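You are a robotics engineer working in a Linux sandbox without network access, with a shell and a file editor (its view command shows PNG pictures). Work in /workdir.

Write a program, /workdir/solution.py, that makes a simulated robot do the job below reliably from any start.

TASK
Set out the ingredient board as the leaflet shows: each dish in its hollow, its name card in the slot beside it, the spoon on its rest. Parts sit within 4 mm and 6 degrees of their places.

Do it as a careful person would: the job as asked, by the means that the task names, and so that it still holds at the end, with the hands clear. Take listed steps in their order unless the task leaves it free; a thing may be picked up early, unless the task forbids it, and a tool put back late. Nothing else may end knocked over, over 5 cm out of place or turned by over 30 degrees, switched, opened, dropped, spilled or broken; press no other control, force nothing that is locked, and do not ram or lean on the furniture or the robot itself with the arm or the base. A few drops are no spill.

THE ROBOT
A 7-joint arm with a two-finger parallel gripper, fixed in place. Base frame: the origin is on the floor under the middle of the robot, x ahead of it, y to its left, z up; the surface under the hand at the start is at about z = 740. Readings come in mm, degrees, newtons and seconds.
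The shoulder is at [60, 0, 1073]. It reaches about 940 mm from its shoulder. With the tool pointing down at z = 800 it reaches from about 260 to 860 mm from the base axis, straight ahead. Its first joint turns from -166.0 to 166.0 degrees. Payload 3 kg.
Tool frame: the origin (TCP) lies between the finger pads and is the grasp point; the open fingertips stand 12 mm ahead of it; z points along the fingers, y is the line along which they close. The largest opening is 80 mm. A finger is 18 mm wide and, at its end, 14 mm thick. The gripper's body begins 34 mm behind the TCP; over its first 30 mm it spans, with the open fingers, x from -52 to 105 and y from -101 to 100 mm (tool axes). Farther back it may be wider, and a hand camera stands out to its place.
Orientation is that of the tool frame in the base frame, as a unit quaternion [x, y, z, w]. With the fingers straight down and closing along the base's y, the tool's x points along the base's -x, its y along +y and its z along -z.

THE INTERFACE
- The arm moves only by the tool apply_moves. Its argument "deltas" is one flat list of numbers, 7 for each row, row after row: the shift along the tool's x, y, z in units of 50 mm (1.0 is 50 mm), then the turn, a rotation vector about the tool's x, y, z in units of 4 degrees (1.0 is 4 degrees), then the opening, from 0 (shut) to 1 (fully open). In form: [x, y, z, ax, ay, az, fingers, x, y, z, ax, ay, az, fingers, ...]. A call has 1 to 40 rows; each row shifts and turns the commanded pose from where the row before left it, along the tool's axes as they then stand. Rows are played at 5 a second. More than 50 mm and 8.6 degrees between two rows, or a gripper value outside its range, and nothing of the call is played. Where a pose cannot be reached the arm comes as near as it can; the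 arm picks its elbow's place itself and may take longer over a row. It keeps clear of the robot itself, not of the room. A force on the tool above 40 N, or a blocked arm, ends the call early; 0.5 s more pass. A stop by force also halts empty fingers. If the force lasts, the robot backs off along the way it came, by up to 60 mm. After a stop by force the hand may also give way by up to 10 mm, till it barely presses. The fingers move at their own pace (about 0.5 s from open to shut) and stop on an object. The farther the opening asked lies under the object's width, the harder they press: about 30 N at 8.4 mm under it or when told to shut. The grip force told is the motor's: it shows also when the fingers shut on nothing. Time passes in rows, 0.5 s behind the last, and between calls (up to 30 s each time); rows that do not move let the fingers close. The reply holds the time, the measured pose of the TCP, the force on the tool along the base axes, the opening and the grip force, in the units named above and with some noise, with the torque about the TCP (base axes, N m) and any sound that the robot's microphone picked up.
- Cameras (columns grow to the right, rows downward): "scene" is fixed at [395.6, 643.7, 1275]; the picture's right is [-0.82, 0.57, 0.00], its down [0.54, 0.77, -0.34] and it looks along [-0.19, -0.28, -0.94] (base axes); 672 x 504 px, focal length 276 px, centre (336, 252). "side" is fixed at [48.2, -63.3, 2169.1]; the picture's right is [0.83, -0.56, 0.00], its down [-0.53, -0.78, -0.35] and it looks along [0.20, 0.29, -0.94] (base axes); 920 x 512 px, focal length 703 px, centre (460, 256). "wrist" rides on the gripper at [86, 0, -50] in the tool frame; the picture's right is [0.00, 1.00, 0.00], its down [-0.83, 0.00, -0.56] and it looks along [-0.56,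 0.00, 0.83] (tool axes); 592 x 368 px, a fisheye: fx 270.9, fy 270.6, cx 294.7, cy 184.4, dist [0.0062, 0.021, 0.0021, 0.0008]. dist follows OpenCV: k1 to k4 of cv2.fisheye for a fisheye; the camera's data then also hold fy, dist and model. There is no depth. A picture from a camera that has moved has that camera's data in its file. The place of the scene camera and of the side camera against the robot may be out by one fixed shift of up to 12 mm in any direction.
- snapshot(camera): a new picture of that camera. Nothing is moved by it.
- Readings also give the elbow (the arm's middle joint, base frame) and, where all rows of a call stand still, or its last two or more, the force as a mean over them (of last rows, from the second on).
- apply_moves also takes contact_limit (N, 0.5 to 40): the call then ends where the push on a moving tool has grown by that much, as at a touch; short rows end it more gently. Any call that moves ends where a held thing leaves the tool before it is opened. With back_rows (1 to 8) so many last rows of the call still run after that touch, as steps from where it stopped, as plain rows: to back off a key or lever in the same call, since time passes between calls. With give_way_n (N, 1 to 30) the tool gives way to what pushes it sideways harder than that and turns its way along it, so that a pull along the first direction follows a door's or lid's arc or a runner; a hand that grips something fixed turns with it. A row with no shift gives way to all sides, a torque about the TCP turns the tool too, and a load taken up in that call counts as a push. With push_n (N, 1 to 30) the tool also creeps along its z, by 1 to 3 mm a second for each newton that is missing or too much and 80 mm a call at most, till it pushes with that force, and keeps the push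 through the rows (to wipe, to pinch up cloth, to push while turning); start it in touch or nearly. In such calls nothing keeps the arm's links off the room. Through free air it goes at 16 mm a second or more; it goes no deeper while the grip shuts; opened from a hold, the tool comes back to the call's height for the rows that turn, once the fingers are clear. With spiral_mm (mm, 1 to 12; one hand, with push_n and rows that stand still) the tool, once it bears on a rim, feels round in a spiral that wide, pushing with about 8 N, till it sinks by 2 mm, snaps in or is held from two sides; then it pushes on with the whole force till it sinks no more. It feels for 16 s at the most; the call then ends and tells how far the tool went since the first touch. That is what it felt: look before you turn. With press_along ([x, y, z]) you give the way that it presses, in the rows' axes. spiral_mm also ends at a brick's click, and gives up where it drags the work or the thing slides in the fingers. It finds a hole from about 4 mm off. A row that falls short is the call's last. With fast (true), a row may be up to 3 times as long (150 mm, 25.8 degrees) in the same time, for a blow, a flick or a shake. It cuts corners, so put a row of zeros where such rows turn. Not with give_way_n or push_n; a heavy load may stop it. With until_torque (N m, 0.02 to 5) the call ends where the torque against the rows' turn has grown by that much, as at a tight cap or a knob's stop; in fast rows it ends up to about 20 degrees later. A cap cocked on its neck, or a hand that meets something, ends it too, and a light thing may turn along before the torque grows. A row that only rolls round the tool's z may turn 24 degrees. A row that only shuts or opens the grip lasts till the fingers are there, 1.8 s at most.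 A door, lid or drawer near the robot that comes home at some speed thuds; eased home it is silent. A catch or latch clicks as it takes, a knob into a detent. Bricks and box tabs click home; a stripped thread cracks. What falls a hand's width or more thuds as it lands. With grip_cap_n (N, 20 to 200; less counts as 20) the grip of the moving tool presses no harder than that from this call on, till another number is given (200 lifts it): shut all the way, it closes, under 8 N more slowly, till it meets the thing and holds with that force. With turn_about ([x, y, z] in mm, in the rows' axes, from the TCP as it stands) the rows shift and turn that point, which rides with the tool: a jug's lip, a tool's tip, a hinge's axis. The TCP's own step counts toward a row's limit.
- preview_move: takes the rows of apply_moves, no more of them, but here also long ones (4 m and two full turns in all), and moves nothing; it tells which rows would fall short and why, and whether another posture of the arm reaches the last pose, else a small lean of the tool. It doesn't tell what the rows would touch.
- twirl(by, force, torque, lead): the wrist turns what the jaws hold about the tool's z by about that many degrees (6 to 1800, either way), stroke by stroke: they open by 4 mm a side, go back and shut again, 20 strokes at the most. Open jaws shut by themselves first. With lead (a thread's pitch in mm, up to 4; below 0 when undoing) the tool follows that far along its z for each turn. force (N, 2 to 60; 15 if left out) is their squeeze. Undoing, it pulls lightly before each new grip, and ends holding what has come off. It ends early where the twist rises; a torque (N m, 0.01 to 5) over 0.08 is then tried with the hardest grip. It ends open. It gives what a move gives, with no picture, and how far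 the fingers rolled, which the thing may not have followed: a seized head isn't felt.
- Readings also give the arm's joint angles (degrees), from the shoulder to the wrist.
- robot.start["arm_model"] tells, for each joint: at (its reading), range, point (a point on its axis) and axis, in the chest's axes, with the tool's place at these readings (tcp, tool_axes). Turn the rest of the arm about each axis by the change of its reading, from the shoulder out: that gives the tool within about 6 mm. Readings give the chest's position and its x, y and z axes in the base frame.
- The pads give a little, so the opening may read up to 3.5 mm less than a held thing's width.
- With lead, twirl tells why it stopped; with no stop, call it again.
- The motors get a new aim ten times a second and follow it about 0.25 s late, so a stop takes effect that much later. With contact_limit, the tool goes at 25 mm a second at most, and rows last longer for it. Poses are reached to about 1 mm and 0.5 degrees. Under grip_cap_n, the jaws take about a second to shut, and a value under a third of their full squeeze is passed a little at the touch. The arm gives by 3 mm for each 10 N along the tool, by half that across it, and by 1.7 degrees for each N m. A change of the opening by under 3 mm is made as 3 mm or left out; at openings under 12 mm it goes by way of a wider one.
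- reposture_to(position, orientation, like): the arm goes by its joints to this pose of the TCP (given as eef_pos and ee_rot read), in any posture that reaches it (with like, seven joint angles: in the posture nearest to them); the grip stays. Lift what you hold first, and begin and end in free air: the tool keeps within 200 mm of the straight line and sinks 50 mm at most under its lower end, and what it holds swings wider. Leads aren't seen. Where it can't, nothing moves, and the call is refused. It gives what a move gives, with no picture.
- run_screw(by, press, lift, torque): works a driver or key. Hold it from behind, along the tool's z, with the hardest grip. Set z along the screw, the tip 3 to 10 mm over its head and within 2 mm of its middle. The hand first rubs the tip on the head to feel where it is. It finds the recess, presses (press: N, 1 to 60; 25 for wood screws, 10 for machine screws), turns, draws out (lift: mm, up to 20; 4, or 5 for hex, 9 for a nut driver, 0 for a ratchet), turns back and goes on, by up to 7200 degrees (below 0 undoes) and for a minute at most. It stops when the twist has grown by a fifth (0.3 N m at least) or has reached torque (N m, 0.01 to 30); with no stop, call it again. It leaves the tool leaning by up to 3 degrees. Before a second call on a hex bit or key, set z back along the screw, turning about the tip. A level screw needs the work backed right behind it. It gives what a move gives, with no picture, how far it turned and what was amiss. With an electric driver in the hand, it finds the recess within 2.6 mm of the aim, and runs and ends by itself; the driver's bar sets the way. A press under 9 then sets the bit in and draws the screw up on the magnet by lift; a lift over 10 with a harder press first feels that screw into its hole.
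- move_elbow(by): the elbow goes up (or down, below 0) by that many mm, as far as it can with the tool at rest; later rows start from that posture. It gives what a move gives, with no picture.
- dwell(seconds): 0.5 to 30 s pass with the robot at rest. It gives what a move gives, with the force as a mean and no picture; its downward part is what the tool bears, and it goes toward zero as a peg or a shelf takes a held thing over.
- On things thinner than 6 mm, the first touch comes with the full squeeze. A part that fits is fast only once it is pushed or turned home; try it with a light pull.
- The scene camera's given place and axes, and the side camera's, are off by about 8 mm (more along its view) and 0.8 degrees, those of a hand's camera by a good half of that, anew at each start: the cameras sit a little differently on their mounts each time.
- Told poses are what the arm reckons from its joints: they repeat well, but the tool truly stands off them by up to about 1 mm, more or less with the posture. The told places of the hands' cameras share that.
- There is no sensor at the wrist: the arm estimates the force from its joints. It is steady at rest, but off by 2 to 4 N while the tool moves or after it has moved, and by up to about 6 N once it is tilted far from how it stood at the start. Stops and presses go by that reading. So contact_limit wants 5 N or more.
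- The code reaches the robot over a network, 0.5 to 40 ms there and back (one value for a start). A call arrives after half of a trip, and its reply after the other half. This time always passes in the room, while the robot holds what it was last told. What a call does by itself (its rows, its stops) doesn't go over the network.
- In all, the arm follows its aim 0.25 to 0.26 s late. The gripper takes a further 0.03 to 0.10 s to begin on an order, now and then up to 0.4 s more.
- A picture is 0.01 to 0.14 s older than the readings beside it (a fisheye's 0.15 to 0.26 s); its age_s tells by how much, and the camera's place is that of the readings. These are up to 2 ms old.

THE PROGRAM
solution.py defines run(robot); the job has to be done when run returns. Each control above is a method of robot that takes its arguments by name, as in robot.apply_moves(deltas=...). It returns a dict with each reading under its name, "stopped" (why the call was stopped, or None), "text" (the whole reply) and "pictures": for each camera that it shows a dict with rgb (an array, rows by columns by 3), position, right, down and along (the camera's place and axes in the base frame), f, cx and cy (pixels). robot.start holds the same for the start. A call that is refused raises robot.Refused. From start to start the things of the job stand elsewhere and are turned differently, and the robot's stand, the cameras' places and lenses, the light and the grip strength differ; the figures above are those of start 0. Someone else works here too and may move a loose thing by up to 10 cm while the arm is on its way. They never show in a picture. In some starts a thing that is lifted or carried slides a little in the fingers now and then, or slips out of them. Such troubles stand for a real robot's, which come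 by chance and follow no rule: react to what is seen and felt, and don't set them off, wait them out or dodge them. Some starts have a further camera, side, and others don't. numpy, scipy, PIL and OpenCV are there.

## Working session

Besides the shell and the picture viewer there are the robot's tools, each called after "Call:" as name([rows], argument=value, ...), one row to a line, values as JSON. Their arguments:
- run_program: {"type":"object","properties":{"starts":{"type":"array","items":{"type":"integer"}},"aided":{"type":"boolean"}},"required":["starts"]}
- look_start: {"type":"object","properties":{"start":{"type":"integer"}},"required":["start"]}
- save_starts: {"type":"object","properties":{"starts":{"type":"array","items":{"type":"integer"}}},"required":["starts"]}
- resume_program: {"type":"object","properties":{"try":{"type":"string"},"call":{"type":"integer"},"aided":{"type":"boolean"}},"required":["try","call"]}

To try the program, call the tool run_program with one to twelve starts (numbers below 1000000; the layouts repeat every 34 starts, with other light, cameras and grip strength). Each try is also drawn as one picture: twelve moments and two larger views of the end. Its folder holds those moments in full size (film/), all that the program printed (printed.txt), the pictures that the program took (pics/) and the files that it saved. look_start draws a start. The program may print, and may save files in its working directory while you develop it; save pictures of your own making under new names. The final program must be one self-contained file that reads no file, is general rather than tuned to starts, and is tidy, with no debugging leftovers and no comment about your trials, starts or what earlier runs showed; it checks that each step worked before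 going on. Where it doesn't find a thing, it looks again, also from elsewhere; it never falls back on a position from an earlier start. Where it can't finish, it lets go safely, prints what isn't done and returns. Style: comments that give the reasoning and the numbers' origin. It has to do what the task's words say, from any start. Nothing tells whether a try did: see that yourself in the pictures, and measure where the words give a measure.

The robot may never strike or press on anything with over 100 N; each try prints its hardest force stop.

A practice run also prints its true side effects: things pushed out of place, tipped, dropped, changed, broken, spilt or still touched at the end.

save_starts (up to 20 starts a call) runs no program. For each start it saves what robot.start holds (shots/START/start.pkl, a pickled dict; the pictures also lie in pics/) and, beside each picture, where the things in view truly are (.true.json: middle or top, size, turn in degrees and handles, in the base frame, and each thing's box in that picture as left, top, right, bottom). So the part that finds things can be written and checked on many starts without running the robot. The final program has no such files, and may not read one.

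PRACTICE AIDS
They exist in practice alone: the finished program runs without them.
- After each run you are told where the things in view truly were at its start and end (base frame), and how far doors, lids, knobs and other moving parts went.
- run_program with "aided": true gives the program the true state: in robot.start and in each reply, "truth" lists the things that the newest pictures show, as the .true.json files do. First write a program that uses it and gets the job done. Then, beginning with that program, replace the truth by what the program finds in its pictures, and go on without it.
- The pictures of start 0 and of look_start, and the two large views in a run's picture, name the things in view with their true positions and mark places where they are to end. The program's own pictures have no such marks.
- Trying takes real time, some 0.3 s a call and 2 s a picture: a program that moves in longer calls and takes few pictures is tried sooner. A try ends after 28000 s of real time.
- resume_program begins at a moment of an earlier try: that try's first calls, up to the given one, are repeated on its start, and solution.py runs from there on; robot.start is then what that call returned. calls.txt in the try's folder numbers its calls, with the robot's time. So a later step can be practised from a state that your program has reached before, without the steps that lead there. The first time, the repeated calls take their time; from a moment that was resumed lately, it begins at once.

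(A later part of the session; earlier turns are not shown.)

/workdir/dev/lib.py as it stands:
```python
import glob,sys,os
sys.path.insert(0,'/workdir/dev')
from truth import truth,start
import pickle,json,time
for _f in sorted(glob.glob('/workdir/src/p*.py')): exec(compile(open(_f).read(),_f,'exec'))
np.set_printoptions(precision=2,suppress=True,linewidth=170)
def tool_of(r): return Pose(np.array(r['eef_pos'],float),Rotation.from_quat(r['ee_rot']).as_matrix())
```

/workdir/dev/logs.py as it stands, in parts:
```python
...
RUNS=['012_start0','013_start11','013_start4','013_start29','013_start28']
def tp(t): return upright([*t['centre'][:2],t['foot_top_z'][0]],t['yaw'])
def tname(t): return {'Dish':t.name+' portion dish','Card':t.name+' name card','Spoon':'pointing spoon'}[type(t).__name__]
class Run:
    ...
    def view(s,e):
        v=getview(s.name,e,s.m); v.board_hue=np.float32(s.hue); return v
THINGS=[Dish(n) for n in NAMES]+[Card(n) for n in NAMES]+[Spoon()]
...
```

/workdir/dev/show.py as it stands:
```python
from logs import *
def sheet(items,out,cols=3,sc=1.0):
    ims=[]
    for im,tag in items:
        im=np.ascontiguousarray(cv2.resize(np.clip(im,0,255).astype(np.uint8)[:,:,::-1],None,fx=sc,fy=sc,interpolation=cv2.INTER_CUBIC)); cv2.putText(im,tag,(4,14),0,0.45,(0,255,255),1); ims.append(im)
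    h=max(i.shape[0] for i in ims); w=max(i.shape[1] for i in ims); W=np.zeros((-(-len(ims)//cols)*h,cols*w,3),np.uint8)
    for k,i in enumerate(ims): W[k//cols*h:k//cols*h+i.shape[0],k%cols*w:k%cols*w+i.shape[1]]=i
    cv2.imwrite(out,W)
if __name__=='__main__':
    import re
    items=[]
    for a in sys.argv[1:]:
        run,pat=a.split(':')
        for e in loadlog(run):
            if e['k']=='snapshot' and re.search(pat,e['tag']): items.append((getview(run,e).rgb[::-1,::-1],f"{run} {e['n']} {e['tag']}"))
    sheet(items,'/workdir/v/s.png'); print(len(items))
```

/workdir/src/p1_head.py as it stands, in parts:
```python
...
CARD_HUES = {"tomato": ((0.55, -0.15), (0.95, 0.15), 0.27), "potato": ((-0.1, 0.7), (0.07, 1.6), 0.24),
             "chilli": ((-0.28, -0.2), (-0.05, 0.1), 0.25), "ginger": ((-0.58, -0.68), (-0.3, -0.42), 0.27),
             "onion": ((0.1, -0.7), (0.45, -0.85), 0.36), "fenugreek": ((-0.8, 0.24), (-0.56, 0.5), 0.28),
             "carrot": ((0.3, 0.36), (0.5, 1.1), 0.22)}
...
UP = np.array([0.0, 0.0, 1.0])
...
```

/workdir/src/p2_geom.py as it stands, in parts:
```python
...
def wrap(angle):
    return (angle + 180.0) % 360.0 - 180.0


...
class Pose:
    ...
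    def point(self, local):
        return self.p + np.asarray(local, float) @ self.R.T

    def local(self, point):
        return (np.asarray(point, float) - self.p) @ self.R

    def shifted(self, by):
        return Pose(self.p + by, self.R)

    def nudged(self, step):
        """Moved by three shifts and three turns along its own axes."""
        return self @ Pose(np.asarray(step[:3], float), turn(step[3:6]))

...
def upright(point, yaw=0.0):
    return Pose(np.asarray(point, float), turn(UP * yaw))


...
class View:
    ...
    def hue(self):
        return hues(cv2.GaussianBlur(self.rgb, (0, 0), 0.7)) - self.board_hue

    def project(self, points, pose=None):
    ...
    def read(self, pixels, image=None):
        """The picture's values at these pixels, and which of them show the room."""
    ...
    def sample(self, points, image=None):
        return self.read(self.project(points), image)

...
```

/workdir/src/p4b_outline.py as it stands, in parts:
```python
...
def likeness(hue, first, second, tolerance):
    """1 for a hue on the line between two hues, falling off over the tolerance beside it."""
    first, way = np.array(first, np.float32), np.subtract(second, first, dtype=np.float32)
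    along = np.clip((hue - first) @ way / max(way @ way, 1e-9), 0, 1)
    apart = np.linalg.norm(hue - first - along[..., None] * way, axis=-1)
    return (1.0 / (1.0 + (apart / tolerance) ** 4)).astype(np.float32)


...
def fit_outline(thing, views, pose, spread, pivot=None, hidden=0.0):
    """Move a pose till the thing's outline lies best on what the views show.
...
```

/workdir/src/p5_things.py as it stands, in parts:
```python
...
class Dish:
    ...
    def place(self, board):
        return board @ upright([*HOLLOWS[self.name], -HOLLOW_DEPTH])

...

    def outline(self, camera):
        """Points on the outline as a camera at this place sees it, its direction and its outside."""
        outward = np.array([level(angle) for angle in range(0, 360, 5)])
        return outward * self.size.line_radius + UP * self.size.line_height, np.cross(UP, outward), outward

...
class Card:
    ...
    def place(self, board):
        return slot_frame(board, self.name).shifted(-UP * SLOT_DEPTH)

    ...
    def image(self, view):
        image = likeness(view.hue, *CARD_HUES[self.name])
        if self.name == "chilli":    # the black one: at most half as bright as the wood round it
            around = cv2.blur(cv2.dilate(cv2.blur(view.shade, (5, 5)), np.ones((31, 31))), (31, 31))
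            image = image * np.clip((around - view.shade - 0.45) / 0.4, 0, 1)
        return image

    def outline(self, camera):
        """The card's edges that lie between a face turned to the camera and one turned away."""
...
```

View /workdir/v/s.png

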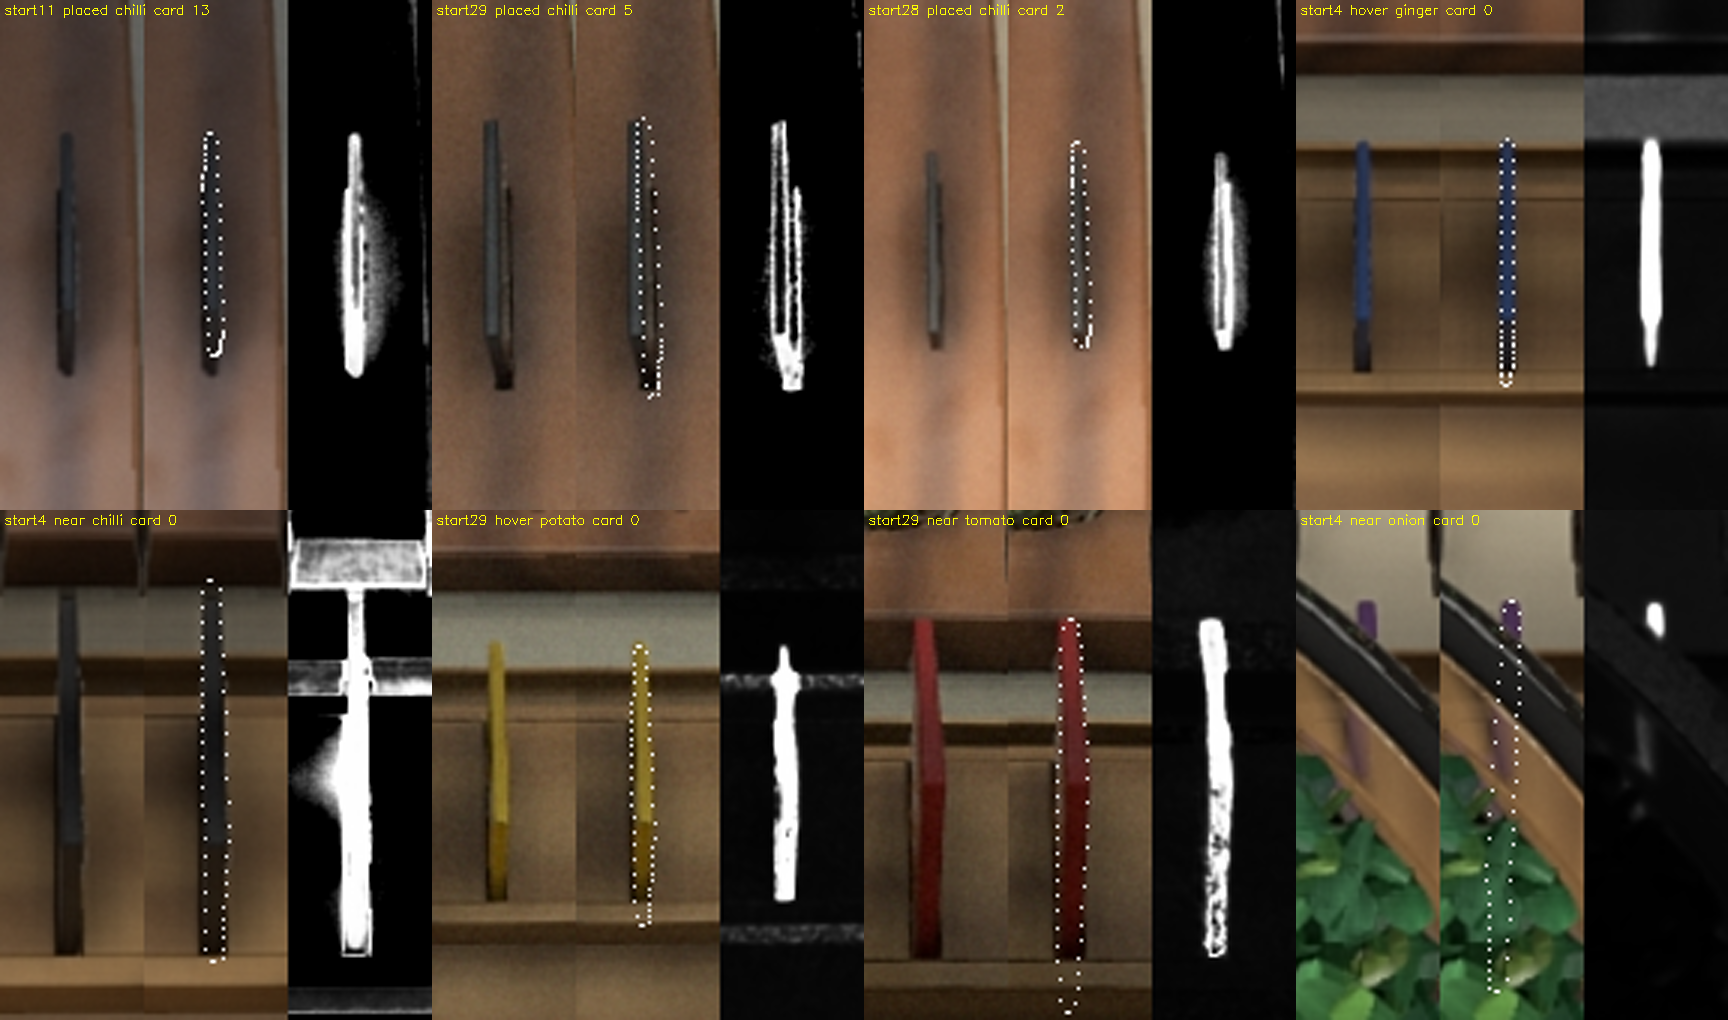

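```bash
cd /workdir; python - <<'E'
p='/workdir/src/p5_things.py'; s=open(p).read()
a=s.index('        image = likeness(view.hue, *CARD_HUES[self.name])'); b=s.index('    def outline(self, camera):\n        """The card')
s=s[:a]+'''        if self.name in CARD_HUES:
            return likeness(view.hue, *CARD_HUES[self.name])
        # The black card: its top is grey and its faces are dark, both against lit wood.
        around = cv2.blur(cv2.dilate(cv2.blur(view.shade, (7, 7)), np.ones((25, 25))), (25, 25))
        grey = np.clip(-view.hue.sum(-1), -0.3, 0.5)
        black = np.clip((np.minimum(around - view.shade, 1.2) + 0.9 * grey - 0.55) / 0.4, 0, 1)
        return black * likeness(view.hue, (-0.28, -0.2), (-0.05, 0.1), 0.28)

'''+s[b:]
open(p,'w').write(s)
p='/workdir/src/p1_head.py'; s=open(p).read()
s=s.replace('''"chilli": ((-0.28, -0.2), (-0.05, 0.1), 0.25), ''','')
open(p,'w').write(s)
E
cat > dev/t17.py <<'E'
from logs import *
from show import sheet
import collections
S=collections.defaultdict(list); rng=np.random.default_rng(1); bad=[]
for run in RUNS:
    R=Run(run)
    for t in THINGS[7:14]:
      for mode in ('near','placed'):
        E=[e for e in R.snaps if e['tag']==mode+' '+t.label]
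        if not E: continue
        e=E[-1]; q=e['T'][tname(t)]; T=tp(q)
        if q['tilt']>15: continue
        def obl(f):
            if f['T'][tname(t)]['centre']!=q['centre'] or f['held']==tname(t) or np.linalg.norm(np.subtract(f['eef_pos'],T.p))>260: return None
            c=T.local(R.view(f).pose.p)
            return f if 35<abs(c[1])<(110 if mode=='near' else 130) and 130<c[2] and abs(c[0])<130 and R.view(f).sample(T.point([[0,0,42],[23,0,42],[-23,0,42]]))[1].all() else None
        O=[f for f in R.snaps if f['tag'].split()[0] in ('hover','placed','above','final') and obl(f)]
        if not O: continue
        V=[R.view(e),R.view(O[0])]
        g=T.nudged([*rng.normal(size=2)*1.5,0,0,0,rng.normal()*1.5]); sp=(3,2,0,0,0,3); piv=None
        if mode=='placed': g=t.place(R.B); sp=(1.5,0.5,2,6,6,1); piv=g.shifted(UP*5)
        s=fit_outline(t,V,g,sp,piv,hidden=16)
        d=T.local(s.pose.point(UP*21)); dy=wrap(2*(s.pose.yaw-T.yaw))/2
        S[mode].append([d[0],d[1],d[2]-21,dy,s.pose.tilt-q['tilt'],s.support,s.share])
        if max(abs(d[0]),abs(d[1]))>1.2 or abs(dy)>2 or abs(s.pose.tilt-q['tilt'])>2 or s.support<0.35 or q['tilt']>1:
            print(run,e['n'],e['tag'],d-21*UP,round(dy,1),round(s.pose.tilt,1),q['tilt'],round(s.support,2),round(s.share,2))
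for k,a in S.items(): a=np.array(a); print(k,len(a),'mean',a.mean(0),'sd',a.std(0)[:5],'min',a.min(0)[5:])
E
cd dev; python t17.py
```

```text
012_start0 264 near chilli card [-1.39  0.05  0.  ] 0.6 0.0 0 0.67 1.0
013_start11 214 near chilli card [ 0.65 -1.58  0.  ] -1.4 0.0 0 0.57 1.0
013_start4 314 near tomato card [2.83 1.71 0.  ] 0.6 0.0 3 0.16 1.0
013_start29 271 near tomato card [ 1.72 -1.07  0.  ] -0.5 0.0 0 0.64 1.0
013_start28 361 near fenugreek card [ 1.96 -0.09  0.  ] -0.6 0.0 0 0.53 1.0
near 27 mean [ 0.32 -0.23  0.    0.11 -0.11  0.66  1.  ] sd [0.91 0.58 0.   0.64 0.57] min [0.16 1.  ]
placed 4 mean [ 0.16 -0.05  0.45  0.37  0.71  0.64  1.  ] sd [0.44 0.62 0.84 0.62 0.68] min [0.59 1.  ]
```

```bash
cd /workdir/dev; cat > t18.py <<'E'
from logs import *
from show import sheet
items=[]
for run in ('013_start11','013_start29','013_start28','013_start4'):
    R=Run(run)
    for t in THINGS[7:14]:
      for mode in ('above',):
        E=[e for e in R.snaps if e['tag']==mode+' '+t.label]
        if not E: continue
        e=E[-1]; q=e['T'][tname(t)]; v=R.view(e); T=upright(np.array(q['centre'])-21*UP,q['yaw'])
        if T.local(v.pose.p)[0]<0: T=T@upright(np.zeros(3),180)
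        px=v.project(T.point([[23,0,0],[23,0,42],[-23,0,42]])); x=int(px[0,0])
        im=np.clip(v.rgb*1.5,0,255)
        for p in px:
            if 0<=p[1]<368: im[int(round(p[1])),x-16:x-10]=(0,255,0)
        items.append((im[110:368,x-16:x+16][::-1,::-1],t.name[:6]))
sheet(items,'/workdir/v/s.png',27,2)
E
python t18.py
```

```text
(no output)
```

View /workdir/v/s.png

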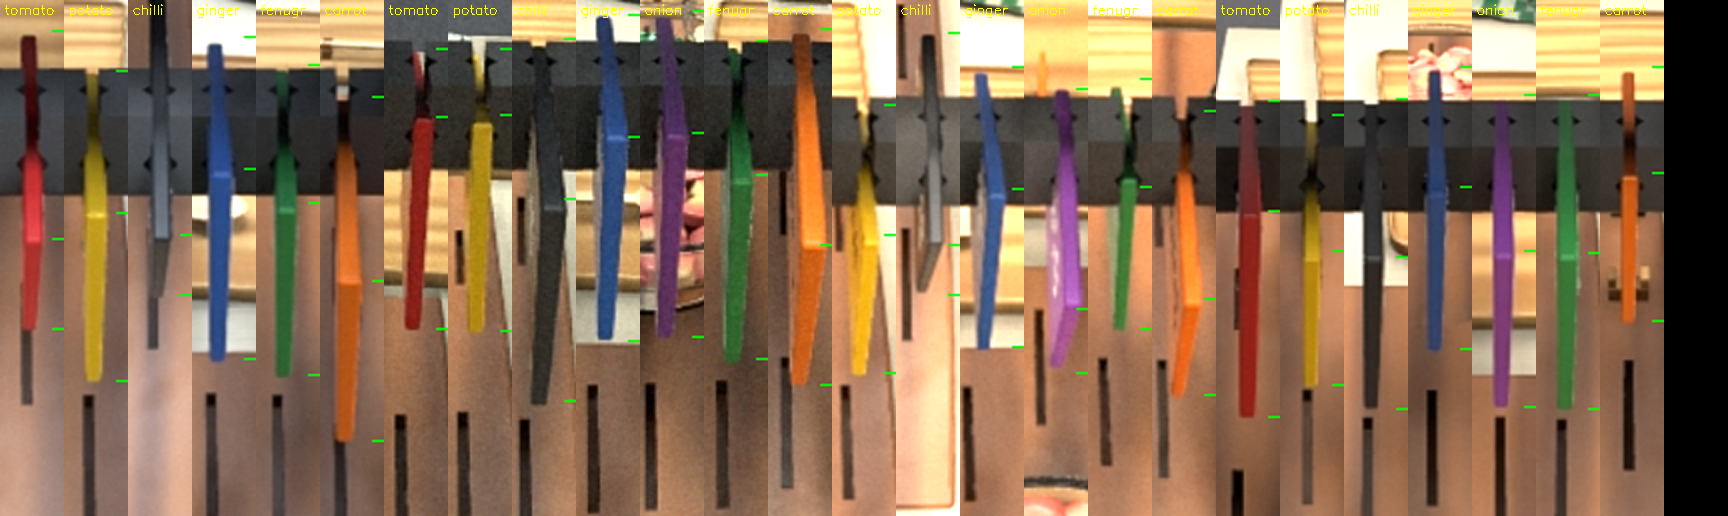

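```bash
cd /workdir; ls -la . src dev; wc -l src/*.py; cat src/p1_head.py src/p2_geom.py src/p3_arm.py
```

```text
.:
total 76
drwxr-xr-x  9 agent agent  4096 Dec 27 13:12 .
drwxr-xr-x 22 root  root   4096 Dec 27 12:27 ..
drwxr-xr-x  2 agent agent  4096 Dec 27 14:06 dev
drwxr-xr-x  2 agent agent  4096 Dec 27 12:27 pics
drwxr-xr-x 16 agent agent  4096 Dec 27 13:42 runs
drwxr-xr-x 38 agent agent  4096 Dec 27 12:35 shots
-rw-r--r--  1 agent agent 38804 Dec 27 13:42 solution.py
drwxr-xr-x  2 agent agent  4096 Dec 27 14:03 src
drwxr-xr-x  3 agent agent  4096 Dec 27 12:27 start0
drwxr-xr-x  2 agent agent  4096 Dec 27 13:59 v

dev:
total 132
drwxr-xr-x 2 agent agent 4096 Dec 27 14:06 .
drwxr-xr-x 9 agent agent 4096 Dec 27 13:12 ..
-rw-r--r-- 1 agent agent 6395 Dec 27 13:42 aided1.py
-rw-r--r-- 1 agent agent 3757 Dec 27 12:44 ba.py
-rw-r--r-- 1 agent agent 2157 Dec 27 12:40 base0.py
-rw-r--r-- 1 agent agent  404 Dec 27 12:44 cal0.pkl
-rw-r--r-- 1 agent agent  260 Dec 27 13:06 cal29.pkl
-rw-r--r-- 1 agent agent 1869 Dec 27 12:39 cam0.py
-rw-r--r-- 1 agent agent 1652 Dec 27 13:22 exp1.py
-rw-r--r-- 1 agent agent  362 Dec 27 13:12 lib.py
-rw-r--r-- 1 agent agent 1722 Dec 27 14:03 logs.py
-rw-r--r-- 1 agent agent  657 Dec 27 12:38 mont.py
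-rw-r--r-- 1 agent agent  865 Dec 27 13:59 show.py
-rw-r--r-- 1 agent agent  471 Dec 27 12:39 t1.py
-rw-r--r-- 1 agent agent 1530 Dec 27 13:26 t10.py
-rw-r--r-- 1 agent agent 1268 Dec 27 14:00 t11.py
-rw-r--r-- 1 agent agent 1072 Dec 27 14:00 t12.py
-rw-r--r-- 1 agent agent 1878 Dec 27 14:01 t13.py
-rw-r--r-- 1 agent agent 1013 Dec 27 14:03 t14.py
-rw-r--r-- 1 agent agent 1442 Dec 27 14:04 t15.py
-rw-r--r-- 1 agent agent  886 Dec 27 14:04 t16.py
-rw-r--r-- 1 agent agent 1683 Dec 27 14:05 t17.py
-rw-r--r-- 1 agent agent  752 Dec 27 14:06 t18.py
-rw-r--r-- 1 agent agent 1764 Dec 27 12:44 t2.py
-rw-r--r-- 1 agent agent 1910 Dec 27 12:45 t3.py
-rw-r--r-- 1 agent agent  709 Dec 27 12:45 t4.py
-rw-r--r-- 1 agent agent 1659 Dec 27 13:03 t5.py
-rw-r--r-- 1 agent agent 1947 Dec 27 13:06 t6.py
-rw-r--r-- 1 agent agent  945 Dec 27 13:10 t7.py
-rw-r--r-- 1 agent agent  456 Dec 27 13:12 t8.py
-rw-r--r-- 1 agent agent 1492 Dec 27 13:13 t9.py
-rw-r--r-- 1 agent agent  344 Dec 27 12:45 truth.py

src:
total 68
drwxr-xr-x 2 agent agent  4096 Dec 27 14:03 .
drwxr-xr-x 9 agent agent  4096 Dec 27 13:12 ..
-rw-r--r-- 1 agent agent  4949 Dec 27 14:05 p1_head.py
-rw-r--r-- 1 agent agent  7551 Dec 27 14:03 p2_geom.py
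-rw-r--r-- 1 agent agent  4881 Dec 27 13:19 p3_arm.py
-rw-r--r-- 1 agent agent  8326 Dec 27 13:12 p4a_board.py
-rw-r--r-- 1 agent agent  5341 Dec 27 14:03 p4b_outline.py
-rw-r--r-- 1 agent agent 13511 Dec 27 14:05 p5_things.py
   98 src/p1_head.py
  193 src/p2_geom.py
  104 src/p3_arm.py
  165 src/p4a_board.py
   95 src/p4b_outline.py
  262 src/p5_things.py
  917 total
"""Set out the ingredient board as its leaflet shows: the dishes, then the name cards, then the spoon.

The fixed cameras only say roughly where the board is. The hand camera is then calibrated on the
board's seven slots and does all the measuring. Every thing is looked at again just before it is
gripped, in the hand before it is set down, and in its place afterwards.

Units are mm, degrees and newtons; positions are in the robot's base frame unless said otherwise.
"""
from dataclasses import dataclass
from functools import cached_property

import cv2
import numpy as np
from scipy import ndimage
from scipy.optimize import least_squares, linear_sum_assignment, minimize
from scipy.spatial.transform import Rotation

# ---------------------------------------------------------------------------------------------
# The things, as measured in calibrated hand-camera pictures and by touch
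# ---------------------------------------------------------------------------------------------

TABLE_Z = 740.0                  # given with the task
TRAY_Z = TABLE_Z + 4.0           # the trays' floor, on which the dishes and the cards stand
BOARD_Z = TABLE_Z + 17.7         # the board's top; refined by the calibration
BOARD_HALF = (220.0, 165.0)
HOLLOW_DEPTH = 10.0
SLOT_DEPTH = 10.0
SLOT_LENGTH = 48.3

# The leaflet's plan, in the board's axes: x to the right, y to the back, the spoon rest in front.
HOLLOWS = {"tomato": (-125, 88), "potato": (0, 60), "chilli": (125, 88), "ginger": (-164.5, -3),
           "onion": (164.5, -3), "fenugreek": (-68.7, -65.6), "carrot": (68.7, -65.6)}
SLOTS = {"tomato": (-125, 145.5), "potato": (0, 145.5), "chilli": (125, 145.5),
         "ginger": (-175, -65.5), "onion": (175, -65.5), "fenugreek": (-54.8, -145.5),
         "carrot": (50, -145.5)}
REST = (152.0, -145.8)           # the spoon's middle; its bowl points along the board's x
REST_RISE = 7.3                  # the floor of the rest's forks over the board's top
NAMES = tuple(HOLLOWS)


@dataclass(frozen=True)
class DishSize:
    radius: float                # over the rim
    height: float
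    slope: float                 # of the wall under the rim: fingers leaning so hold the dish level
    line_radius: float           # of the dark line that the glass rim shows as
    line_height: float


LARGE = DishSize(60.0, 54.0, 10.0, 58.3, 53.0)
SMALL = DishSize(38.0, 42.0, 8.5, 36.5, 41.0)
SIZES = {name: LARGE if name in ("potato", "fenugreek", "carrot") else SMALL for name in NAMES}
WALL = 4.3                       # the opening read with a dish's wall between the pads

CARD = (46.0, 2.6, 42.0)         # length, thickness, height; the name is on both faces
RACK_TOP = TRAY_Z + 14.0

SPOON_HALF = 62.5
SPOON_HANDLE = 7.0               # its width
SPOON_BOWL = (45.0, 17.5, 11.5)  # the bowl's middle along the spoon, and its half axes
SPOON_Z = TRAY_Z + 7.0           # the handle's underside in the cradle on the tray
SPOON_THICK = 5.0

# Colours as hues (see hues) less the board's own, which takes out the light's and camera's cast.
FOOD_HUES = {"tomato": (0.51, -0.08), "potato": (-0.23, 0.01), "chilli": (-0.33, 0.24),
             "ginger": (-0.26, 0.09), "onion": (-0.27, -0.23), "fenugreek": (-0.78, 0.24),
             "carrot": (0.14, 0.02)}
# A card's top edge, lit from above, its face, lit by the wood round it, and the spread about them.
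CARD_HUES = {"tomato": ((0.55, -0.15), (0.95, 0.15), 0.27), "potato": ((-0.1, 0.7), (0.07, 1.6), 0.24),
             "ginger": ((-0.58, -0.68), (-0.3, -0.42), 0.27),
             "onion": ((0.1, -0.7), (0.45, -0.85), 0.36), "fenugreek": ((-0.8, 0.24), (-0.56, 0.5), 0.28),
             "carrot": ((0.3, 0.36), (0.5, 1.1), 0.22)}
SPOON_HUES = ((-0.18, 0.02), (-0.15, 0.08), 0.065)
PROFILE_STEP = 0.25              # between the samples of a profile across an outline

# The leaflet is an A3 sheet that leans back. Its three dark pictures, as (left, right, bottom,
# top) from the sheet's lower left corner, show where it stands.
LEAFLET = (420.0, 297.0)
LEAFLET_LEAN = 29.0
LEAFLET_PANELS = ((15, 135.5, 151, 226), (148.5, 270.5, 30, 109), (282.7, 404.3, 18, 110))

# ---------------------------------------------------------------------------------------------
# The robot, from its description and its arm model
# ---------------------------------------------------------------------------------------------

SHOULDER = np.array([60.0, 0.0, 1073.0])
ARM_STRETCH = 719.4              # shoulder to wrist with the elbow straight: 326.6 + 392.8
WRIST_BACK, WRIST_ASIDE = 207.0, 88.0   # from the TCP to the wrist's middle
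WRIST_MIDDLE, WRIST_RANGE = 45.0, 164.0  # the last joint's range, as the tool's heading less its bearing
FULL_OPENING = 80.0
FINGER_TIP = 12.0
TOUCH = 6.0                      # the force reading wanders by 2 to 4 N while the tool moves
UP = np.array([0.0, 0.0, 1.0])


class Trouble(Exception):
    """A step did not work; the message says what was seen or felt."""


# ---------------------------------------------------------------------------------------------
# Geometry and cameras
# ---------------------------------------------------------------------------------------------

def wrap(angle):
    return (angle + 180.0) % 360.0 - 180.0


def level(angle):
    """The horizontal unit vector at this angle from the base's x."""
    return np.array([np.cos(np.radians(angle)), np.sin(np.radians(angle)), 0.0])


def angle_of(vector):
    return float(np.degrees(np.arctan2(vector[1], vector[0])))


def turn(rotvec):
    return Rotation.from_rotvec(np.asarray(rotvec, float), degrees=True).as_matrix()


def rotvec_of(matrix):
    return Rotation.from_matrix(matrix).as_rotvec(degrees=True)


def at_height(point, z):
    return np.array([point[0], point[1], z], float)


@dataclass
class Pose:
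    """A frame: its origin p, and its axes as the columns of R."""
    p: np.ndarray
    R: np.ndarray

    def __matmul__(self, other):
        return Pose(self.p + self.R @ other.p, self.R @ other.R)

    def inverse(self):
        return Pose(-self.R.T @ self.p, self.R.T)

    def point(self, local):
        return self.p + np.asarray(local, float) @ self.R.T

    def local(self, point):
        return (np.asarray(point, float) - self.p) @ self.R

    def shifted(self, by):
        return Pose(self.p + by, self.R)

    def nudged(self, step):
        """Moved by three shifts and three turns along its own axes."""
        return self @ Pose(np.asarray(step[:3], float), turn(step[3:6]))

    @property
    def yaw(self):
        return angle_of(self.R[:, 0])

    @property
    def tilt(self):
        return float(np.degrees(np.arccos(min(1.0, abs(self.R[2, 2])))))


def upright(point, yaw=0.0):
    return Pose(np.asarray(point, float), turn(UP * yaw))


def pointing_down(heading, pitch=0.0):
    """Fingers down, with the hand camera behind them looking toward heading. A pitch raises the
    camera's side of the hand; at 34 degrees the camera looks straight down."""
    return turn(UP * heading) @ turn([0, pitch, 0]) @ np.diag([-1.0, 1.0, -1.0])


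def leaning(R, toward, angle):
    """R leant so that downward fingers point by this angle toward a horizontal direction."""
    return turn(np.cross(toward, UP) * angle) @ R


def bearing(point):
    """The direction of a point as seen from the shoulder."""
    return angle_of(point - SHOULDER)


def box_corners(low, high):
    return np.array([[x, y, z] for x in (low[0], high[0]) for y in (low[1], high[1])
                     for z in (low[2], high[2])], float)


def finger_corners(side, opening):
    """A finger in the tool's axes: 14 mm thick over its pad, flaring to 27 mm at the body."""
    return np.array([[x, side * (opening / 2 + y), z] for x in (-9.5, 9.5)
                     for y, z in ((0, 12), (14, 12), (15, -6), (27, -24), (27, -34), (0, -34))])


class View:
    """One picture with its camera. A hand camera's view also has the tool's pose and opening."""

    def __init__(self, picture, tool=None, opening=FULL_OPENING, board_hue=(0.0, 0.0)):
        self.rgb = np.asarray(picture["rgb"], np.float32)
        u, _, vt = np.linalg.svd(np.array([picture[k] for k in ("right", "down", "along")], float).T)
        self.told = Pose(np.array(picture["position"], float), u @ vt)
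        self.focal = np.array([picture["f"], picture.get("fy", picture["f"])])
        self.centre = np.array([picture["cx"], picture["cy"]])
        self.fisheye = np.array(picture["dist"]) if picture.get("model") == "fisheye" else None
        self.tool, self.opening, self.board_hue = tool, opening, np.float32(board_hue)
        self.mount(np.zeros(6))

    def mount(self, error):
        """Allow for the camera sitting off its told place (shifts and turns in its own axes)."""
        self.pose = self.told.nudged(error)
        self._open = None
        return self

    @cached_property
    def shade(self):
        """The logarithm of the brightness."""
        return np.log(self.rgb.max(-1) + 6.0)

    @cached_property
    def hue(self):
        return hues(cv2.GaussianBlur(self.rgb, (0, 0), 0.7)) - self.board_hue

    def project(self, points, pose=None):
        q = (pose or self.pose).local(points)
        if self.fisheye is None:
            return self.centre + self.focal * q[..., :2] / np.maximum(q[..., 2:], 1e-3)
        r = np.hypot(q[..., 0], q[..., 1]) + 1e-9
        theta = np.arctan2(r, q[..., 2])
        bent = theta * np.polyval([*self.fisheye[::-1], 1.0], theta ** 2)
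        return self.centre + self.focal * q[..., :2] * (bent / r)[..., None]

    def _open_pixels(self):
        """The pixels that show the room: inside the lens's circle and not hidden by the hand."""
        if self._open is None:
            rows, cols = self.rgb.shape[:2]
            mask = np.zeros((rows, cols), np.uint8)
            mask[3:-3, 3:-3] = 1
            if self.tool is not None:
                v, u = np.mgrid[:rows, :cols]
                mask[np.hypot(u - self.centre[0], v - self.centre[1]) > 1.07 * self.focal[0]] = 0
                hand = np.zeros_like(mask)
                edge = np.linspace(-101, 101, 15)
                body = [[x, y, -34.0] for x, ys in ((22, edge), (-52, edge[::-1])) for y in ys]
                cv2.fillPoly(hand, [self.project(self.tool.point(body)).round().astype(np.int32)], 1)
                for side in (-1, 1):
                    pixels = self.project(self.tool.point(finger_corners(side, self.opening)))
                    cv2.fillConvexPoly(hand, cv2.convexHull(pixels.round().astype(np.int32)), 1)
                mask[cv2.dilate(hand, np.ones((9, 9), np.uint8)) > 0] = 0
            self._open = mask
        return self._open

    def read(self, pixels, image=None):
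        """The picture's values at these pixels, and which of them show the room."""
        shape = pixels.shape[:-1]
        flat = pixels.reshape(-1, 2).astype(np.float32)
        count = len(flat)
        grid = np.zeros((-(-count // 1000) * 1000, 2), np.float32)  # remap wants a 2-D map
        grid[:count] = np.clip(flat, -10, 10000)
        grid = grid.reshape(-1, 1000, 2)
        image = self.rgb if image is None else image
        values = cv2.remap(image, grid, None, cv2.INTER_LINEAR).reshape(-1, *image.shape[2:])[:count]
        seen = cv2.remap(self._open_pixels(), grid, None, cv2.INTER_NEAREST).ravel()[:count] > 0
        return values.reshape(shape + image.shape[2:]), seen.reshape(shape)

    def sample(self, points, image=None):
        return self.read(self.project(points), image)

    def plan(self, frame, half_x, half_y, step, image=None):
        """The picture laid onto a frame's xy plane; rows run along y and columns along x."""
        return self.sample(frame.point(plan_grid(half_x, half_y, step)), image)


def plan_grid(half_x, half_y, step):
    x, y = np.meshgrid(*(np.arange(-round(h / step), round(h / step) + 1) * step
                         for h in (half_x, half_y)))
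    return np.stack([x, y, np.zeros_like(x)], -1)


def plan_point(shape, index, step):
    """The place, in the plan's own frame, of a plan's (row, column)."""
    return np.array([index[1] - shape[1] // 2, index[0] - shape[0] // 2, 0.0]) * step


def peak(score):
    return np.unravel_index(int(np.argmax(score)), score.shape)


def hues(rgb):
    """log(red/green) and log(green/blue): shade leaves them alone, a colour cast only shifts them."""
    logs = np.log(np.asarray(rgb, np.float32) + 4.0)
    return np.stack([logs[..., 0] - logs[..., 1], logs[..., 1] - logs[..., 2]], -1)



# ---------------------------------------------------------------------------------------------
# The arm
# ---------------------------------------------------------------------------------------------

def attitude(tool):
    """A tool pose's heading, counted within the last joint's range, and its lean in that heading."""
    axis = np.cross(-UP, tool.R[:, 2])
    lean = axis / (np.linalg.norm(axis) + 1e-12) * tool.tilt
    middle = bearing(tool.p) + WRIST_MIDDLE
    heading = middle + wrap(angle_of(-(turn(-lean) @ tool.R)[:, 0]) - middle)
    return heading, turn(-UP * heading) @ lean


def spare_reach(tool):
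    """How far the arm is from being stretched straight at this pose."""
    z = tool.R[:, 2]
    span = tool.p - WRIST_BACK * z - SHOULDER
    return ARM_STRETCH - np.hypot(span @ z, np.linalg.norm(np.cross(span, z)) - WRIST_ASIDE)


def spare_roll(tool):
    """How far the last joint is from the end of its range at this pose."""
    return WRIST_RANGE - abs(wrap(attitude(tool)[0] - bearing(tool.p) - WRIST_MIDDLE))


def within_reach(tool):
    """The pose, drawn toward the robot as far as it takes to leave the elbow a little bent."""
    while spare_reach(tool) < 15:
        tool = tool.shifted(-5 * level(bearing(tool.p)))
    return tool


def eased(count):
    """The share of a move done after each row, at least count rows, starting and ending gently."""
    rows = np.arange(1, count + 1 + (2 if count > 1 else 0))
    speed = np.minimum(np.minimum(rows, rows[::-1]) / 3.0, 1.0)
    return np.cumsum(speed) / speed.sum()


class Arm:
    """Moves to poses in the base frame, keeps the latest readings and takes hand-camera views."""

    def __init__(self, robot):
        self.robot = robot
        self.mount = np.zeros(6)
        self._read(robot.start)
        self.aim, self.opening = self.tool, self.width

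    def _read(self, reply):
        self.tool = Pose(np.array(reply["eef_pos"], float), Rotation.from_quat(reply["ee_rot"]).as_matrix())
        self.width, self.stopped = reply["gripper_width"], reply["stopped"]

    def _play(self, poses, **options):
        """Pass through poses a row apart. Returns False if the robot ended the move early."""
        for first in range(0, len(poses), 40):
            deltas = []
            for pose in poses[first:first + 40]:
                row = self.aim.inverse() @ pose
                deltas += [*row.p / 50, *rotvec_of(row.R) / 4, min(self.opening / FULL_OPENING, 1.0)]
                self.aim = pose
            self._read(self.robot.apply_moves(deltas=[float(d) for d in deltas], **options))
            if self.stopped:
                self.aim = self.tool
                return False
        # Rows count from the robot's own aim, which drifts from ours by up to 1 mm, while a pose is
        # met to 0.5 mm: a third of each small miss is put down to drift.
        miss = self.aim.inverse() @ self.tool
        share = 0.35 if np.linalg.norm(miss.p) < 3 else 1.0
        self.aim = self.aim.nudged(share * np.concatenate([miss.p, rotvec_of(miss.R)]))
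        return True

    def _way(self, goal, step, swing):
        """Poses along the straight line to a goal. Heading and lean are blended apart, so the wrist
        turns the way its range allows and a held dish stays level."""
        (heading, lean), (end_heading, end_lean) = attitude(self.aim), attitude(goal)
        turning = np.hypot(end_heading - heading, np.linalg.norm(end_lean - lean))
        count = int(np.ceil(max(np.linalg.norm(goal.p - self.aim.p) / step, turning / swing, 1)))
        return [Pose(self.aim.p + s * (goal.p - self.aim.p),
                     turn(UP * (heading + s * (end_heading - heading)))
                     @ turn(lean + s * (end_lean - lean)) @ pointing_down(0)) for s in eased(count)]

    def go(self, goal, step=45.0, swing=8.0):
        """Move through free air, by at most step mm and swing degrees a row."""
        if not self._play(self._way(goal, step, swing) + [goal]):
            raise Trouble(f"a move was stopped: {self.stopped}")
        miss = goal.inverse() @ self.tool
        if np.linalg.norm(miss.p) > 5 or np.linalg.norm(rotvec_of(miss.R)) > 3:
            raise Trouble("the arm could not reach a pose")

    def feel(self, goal, step=4.0):
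        """Move slowly until the goal is reached or something is touched. True on a touch."""
        return not self._play(self._way(goal, step, 2.0), contact_limit=TOUCH)

    def set_opening(self, opening, **options):
        self.opening = opening
        self._play([self.aim] * 3, **options)

    def look(self):
        """A hand-camera view. The camera's picture is up to 0.26 s old, so the arm rests first."""
        self._read(self.robot.dwell(seconds=0.5))
        picture = self.robot.snapshot(camera="wrist")["pictures"]["wrist"]
        return View(picture, self.tool, self.width).mount(self.mount)
```

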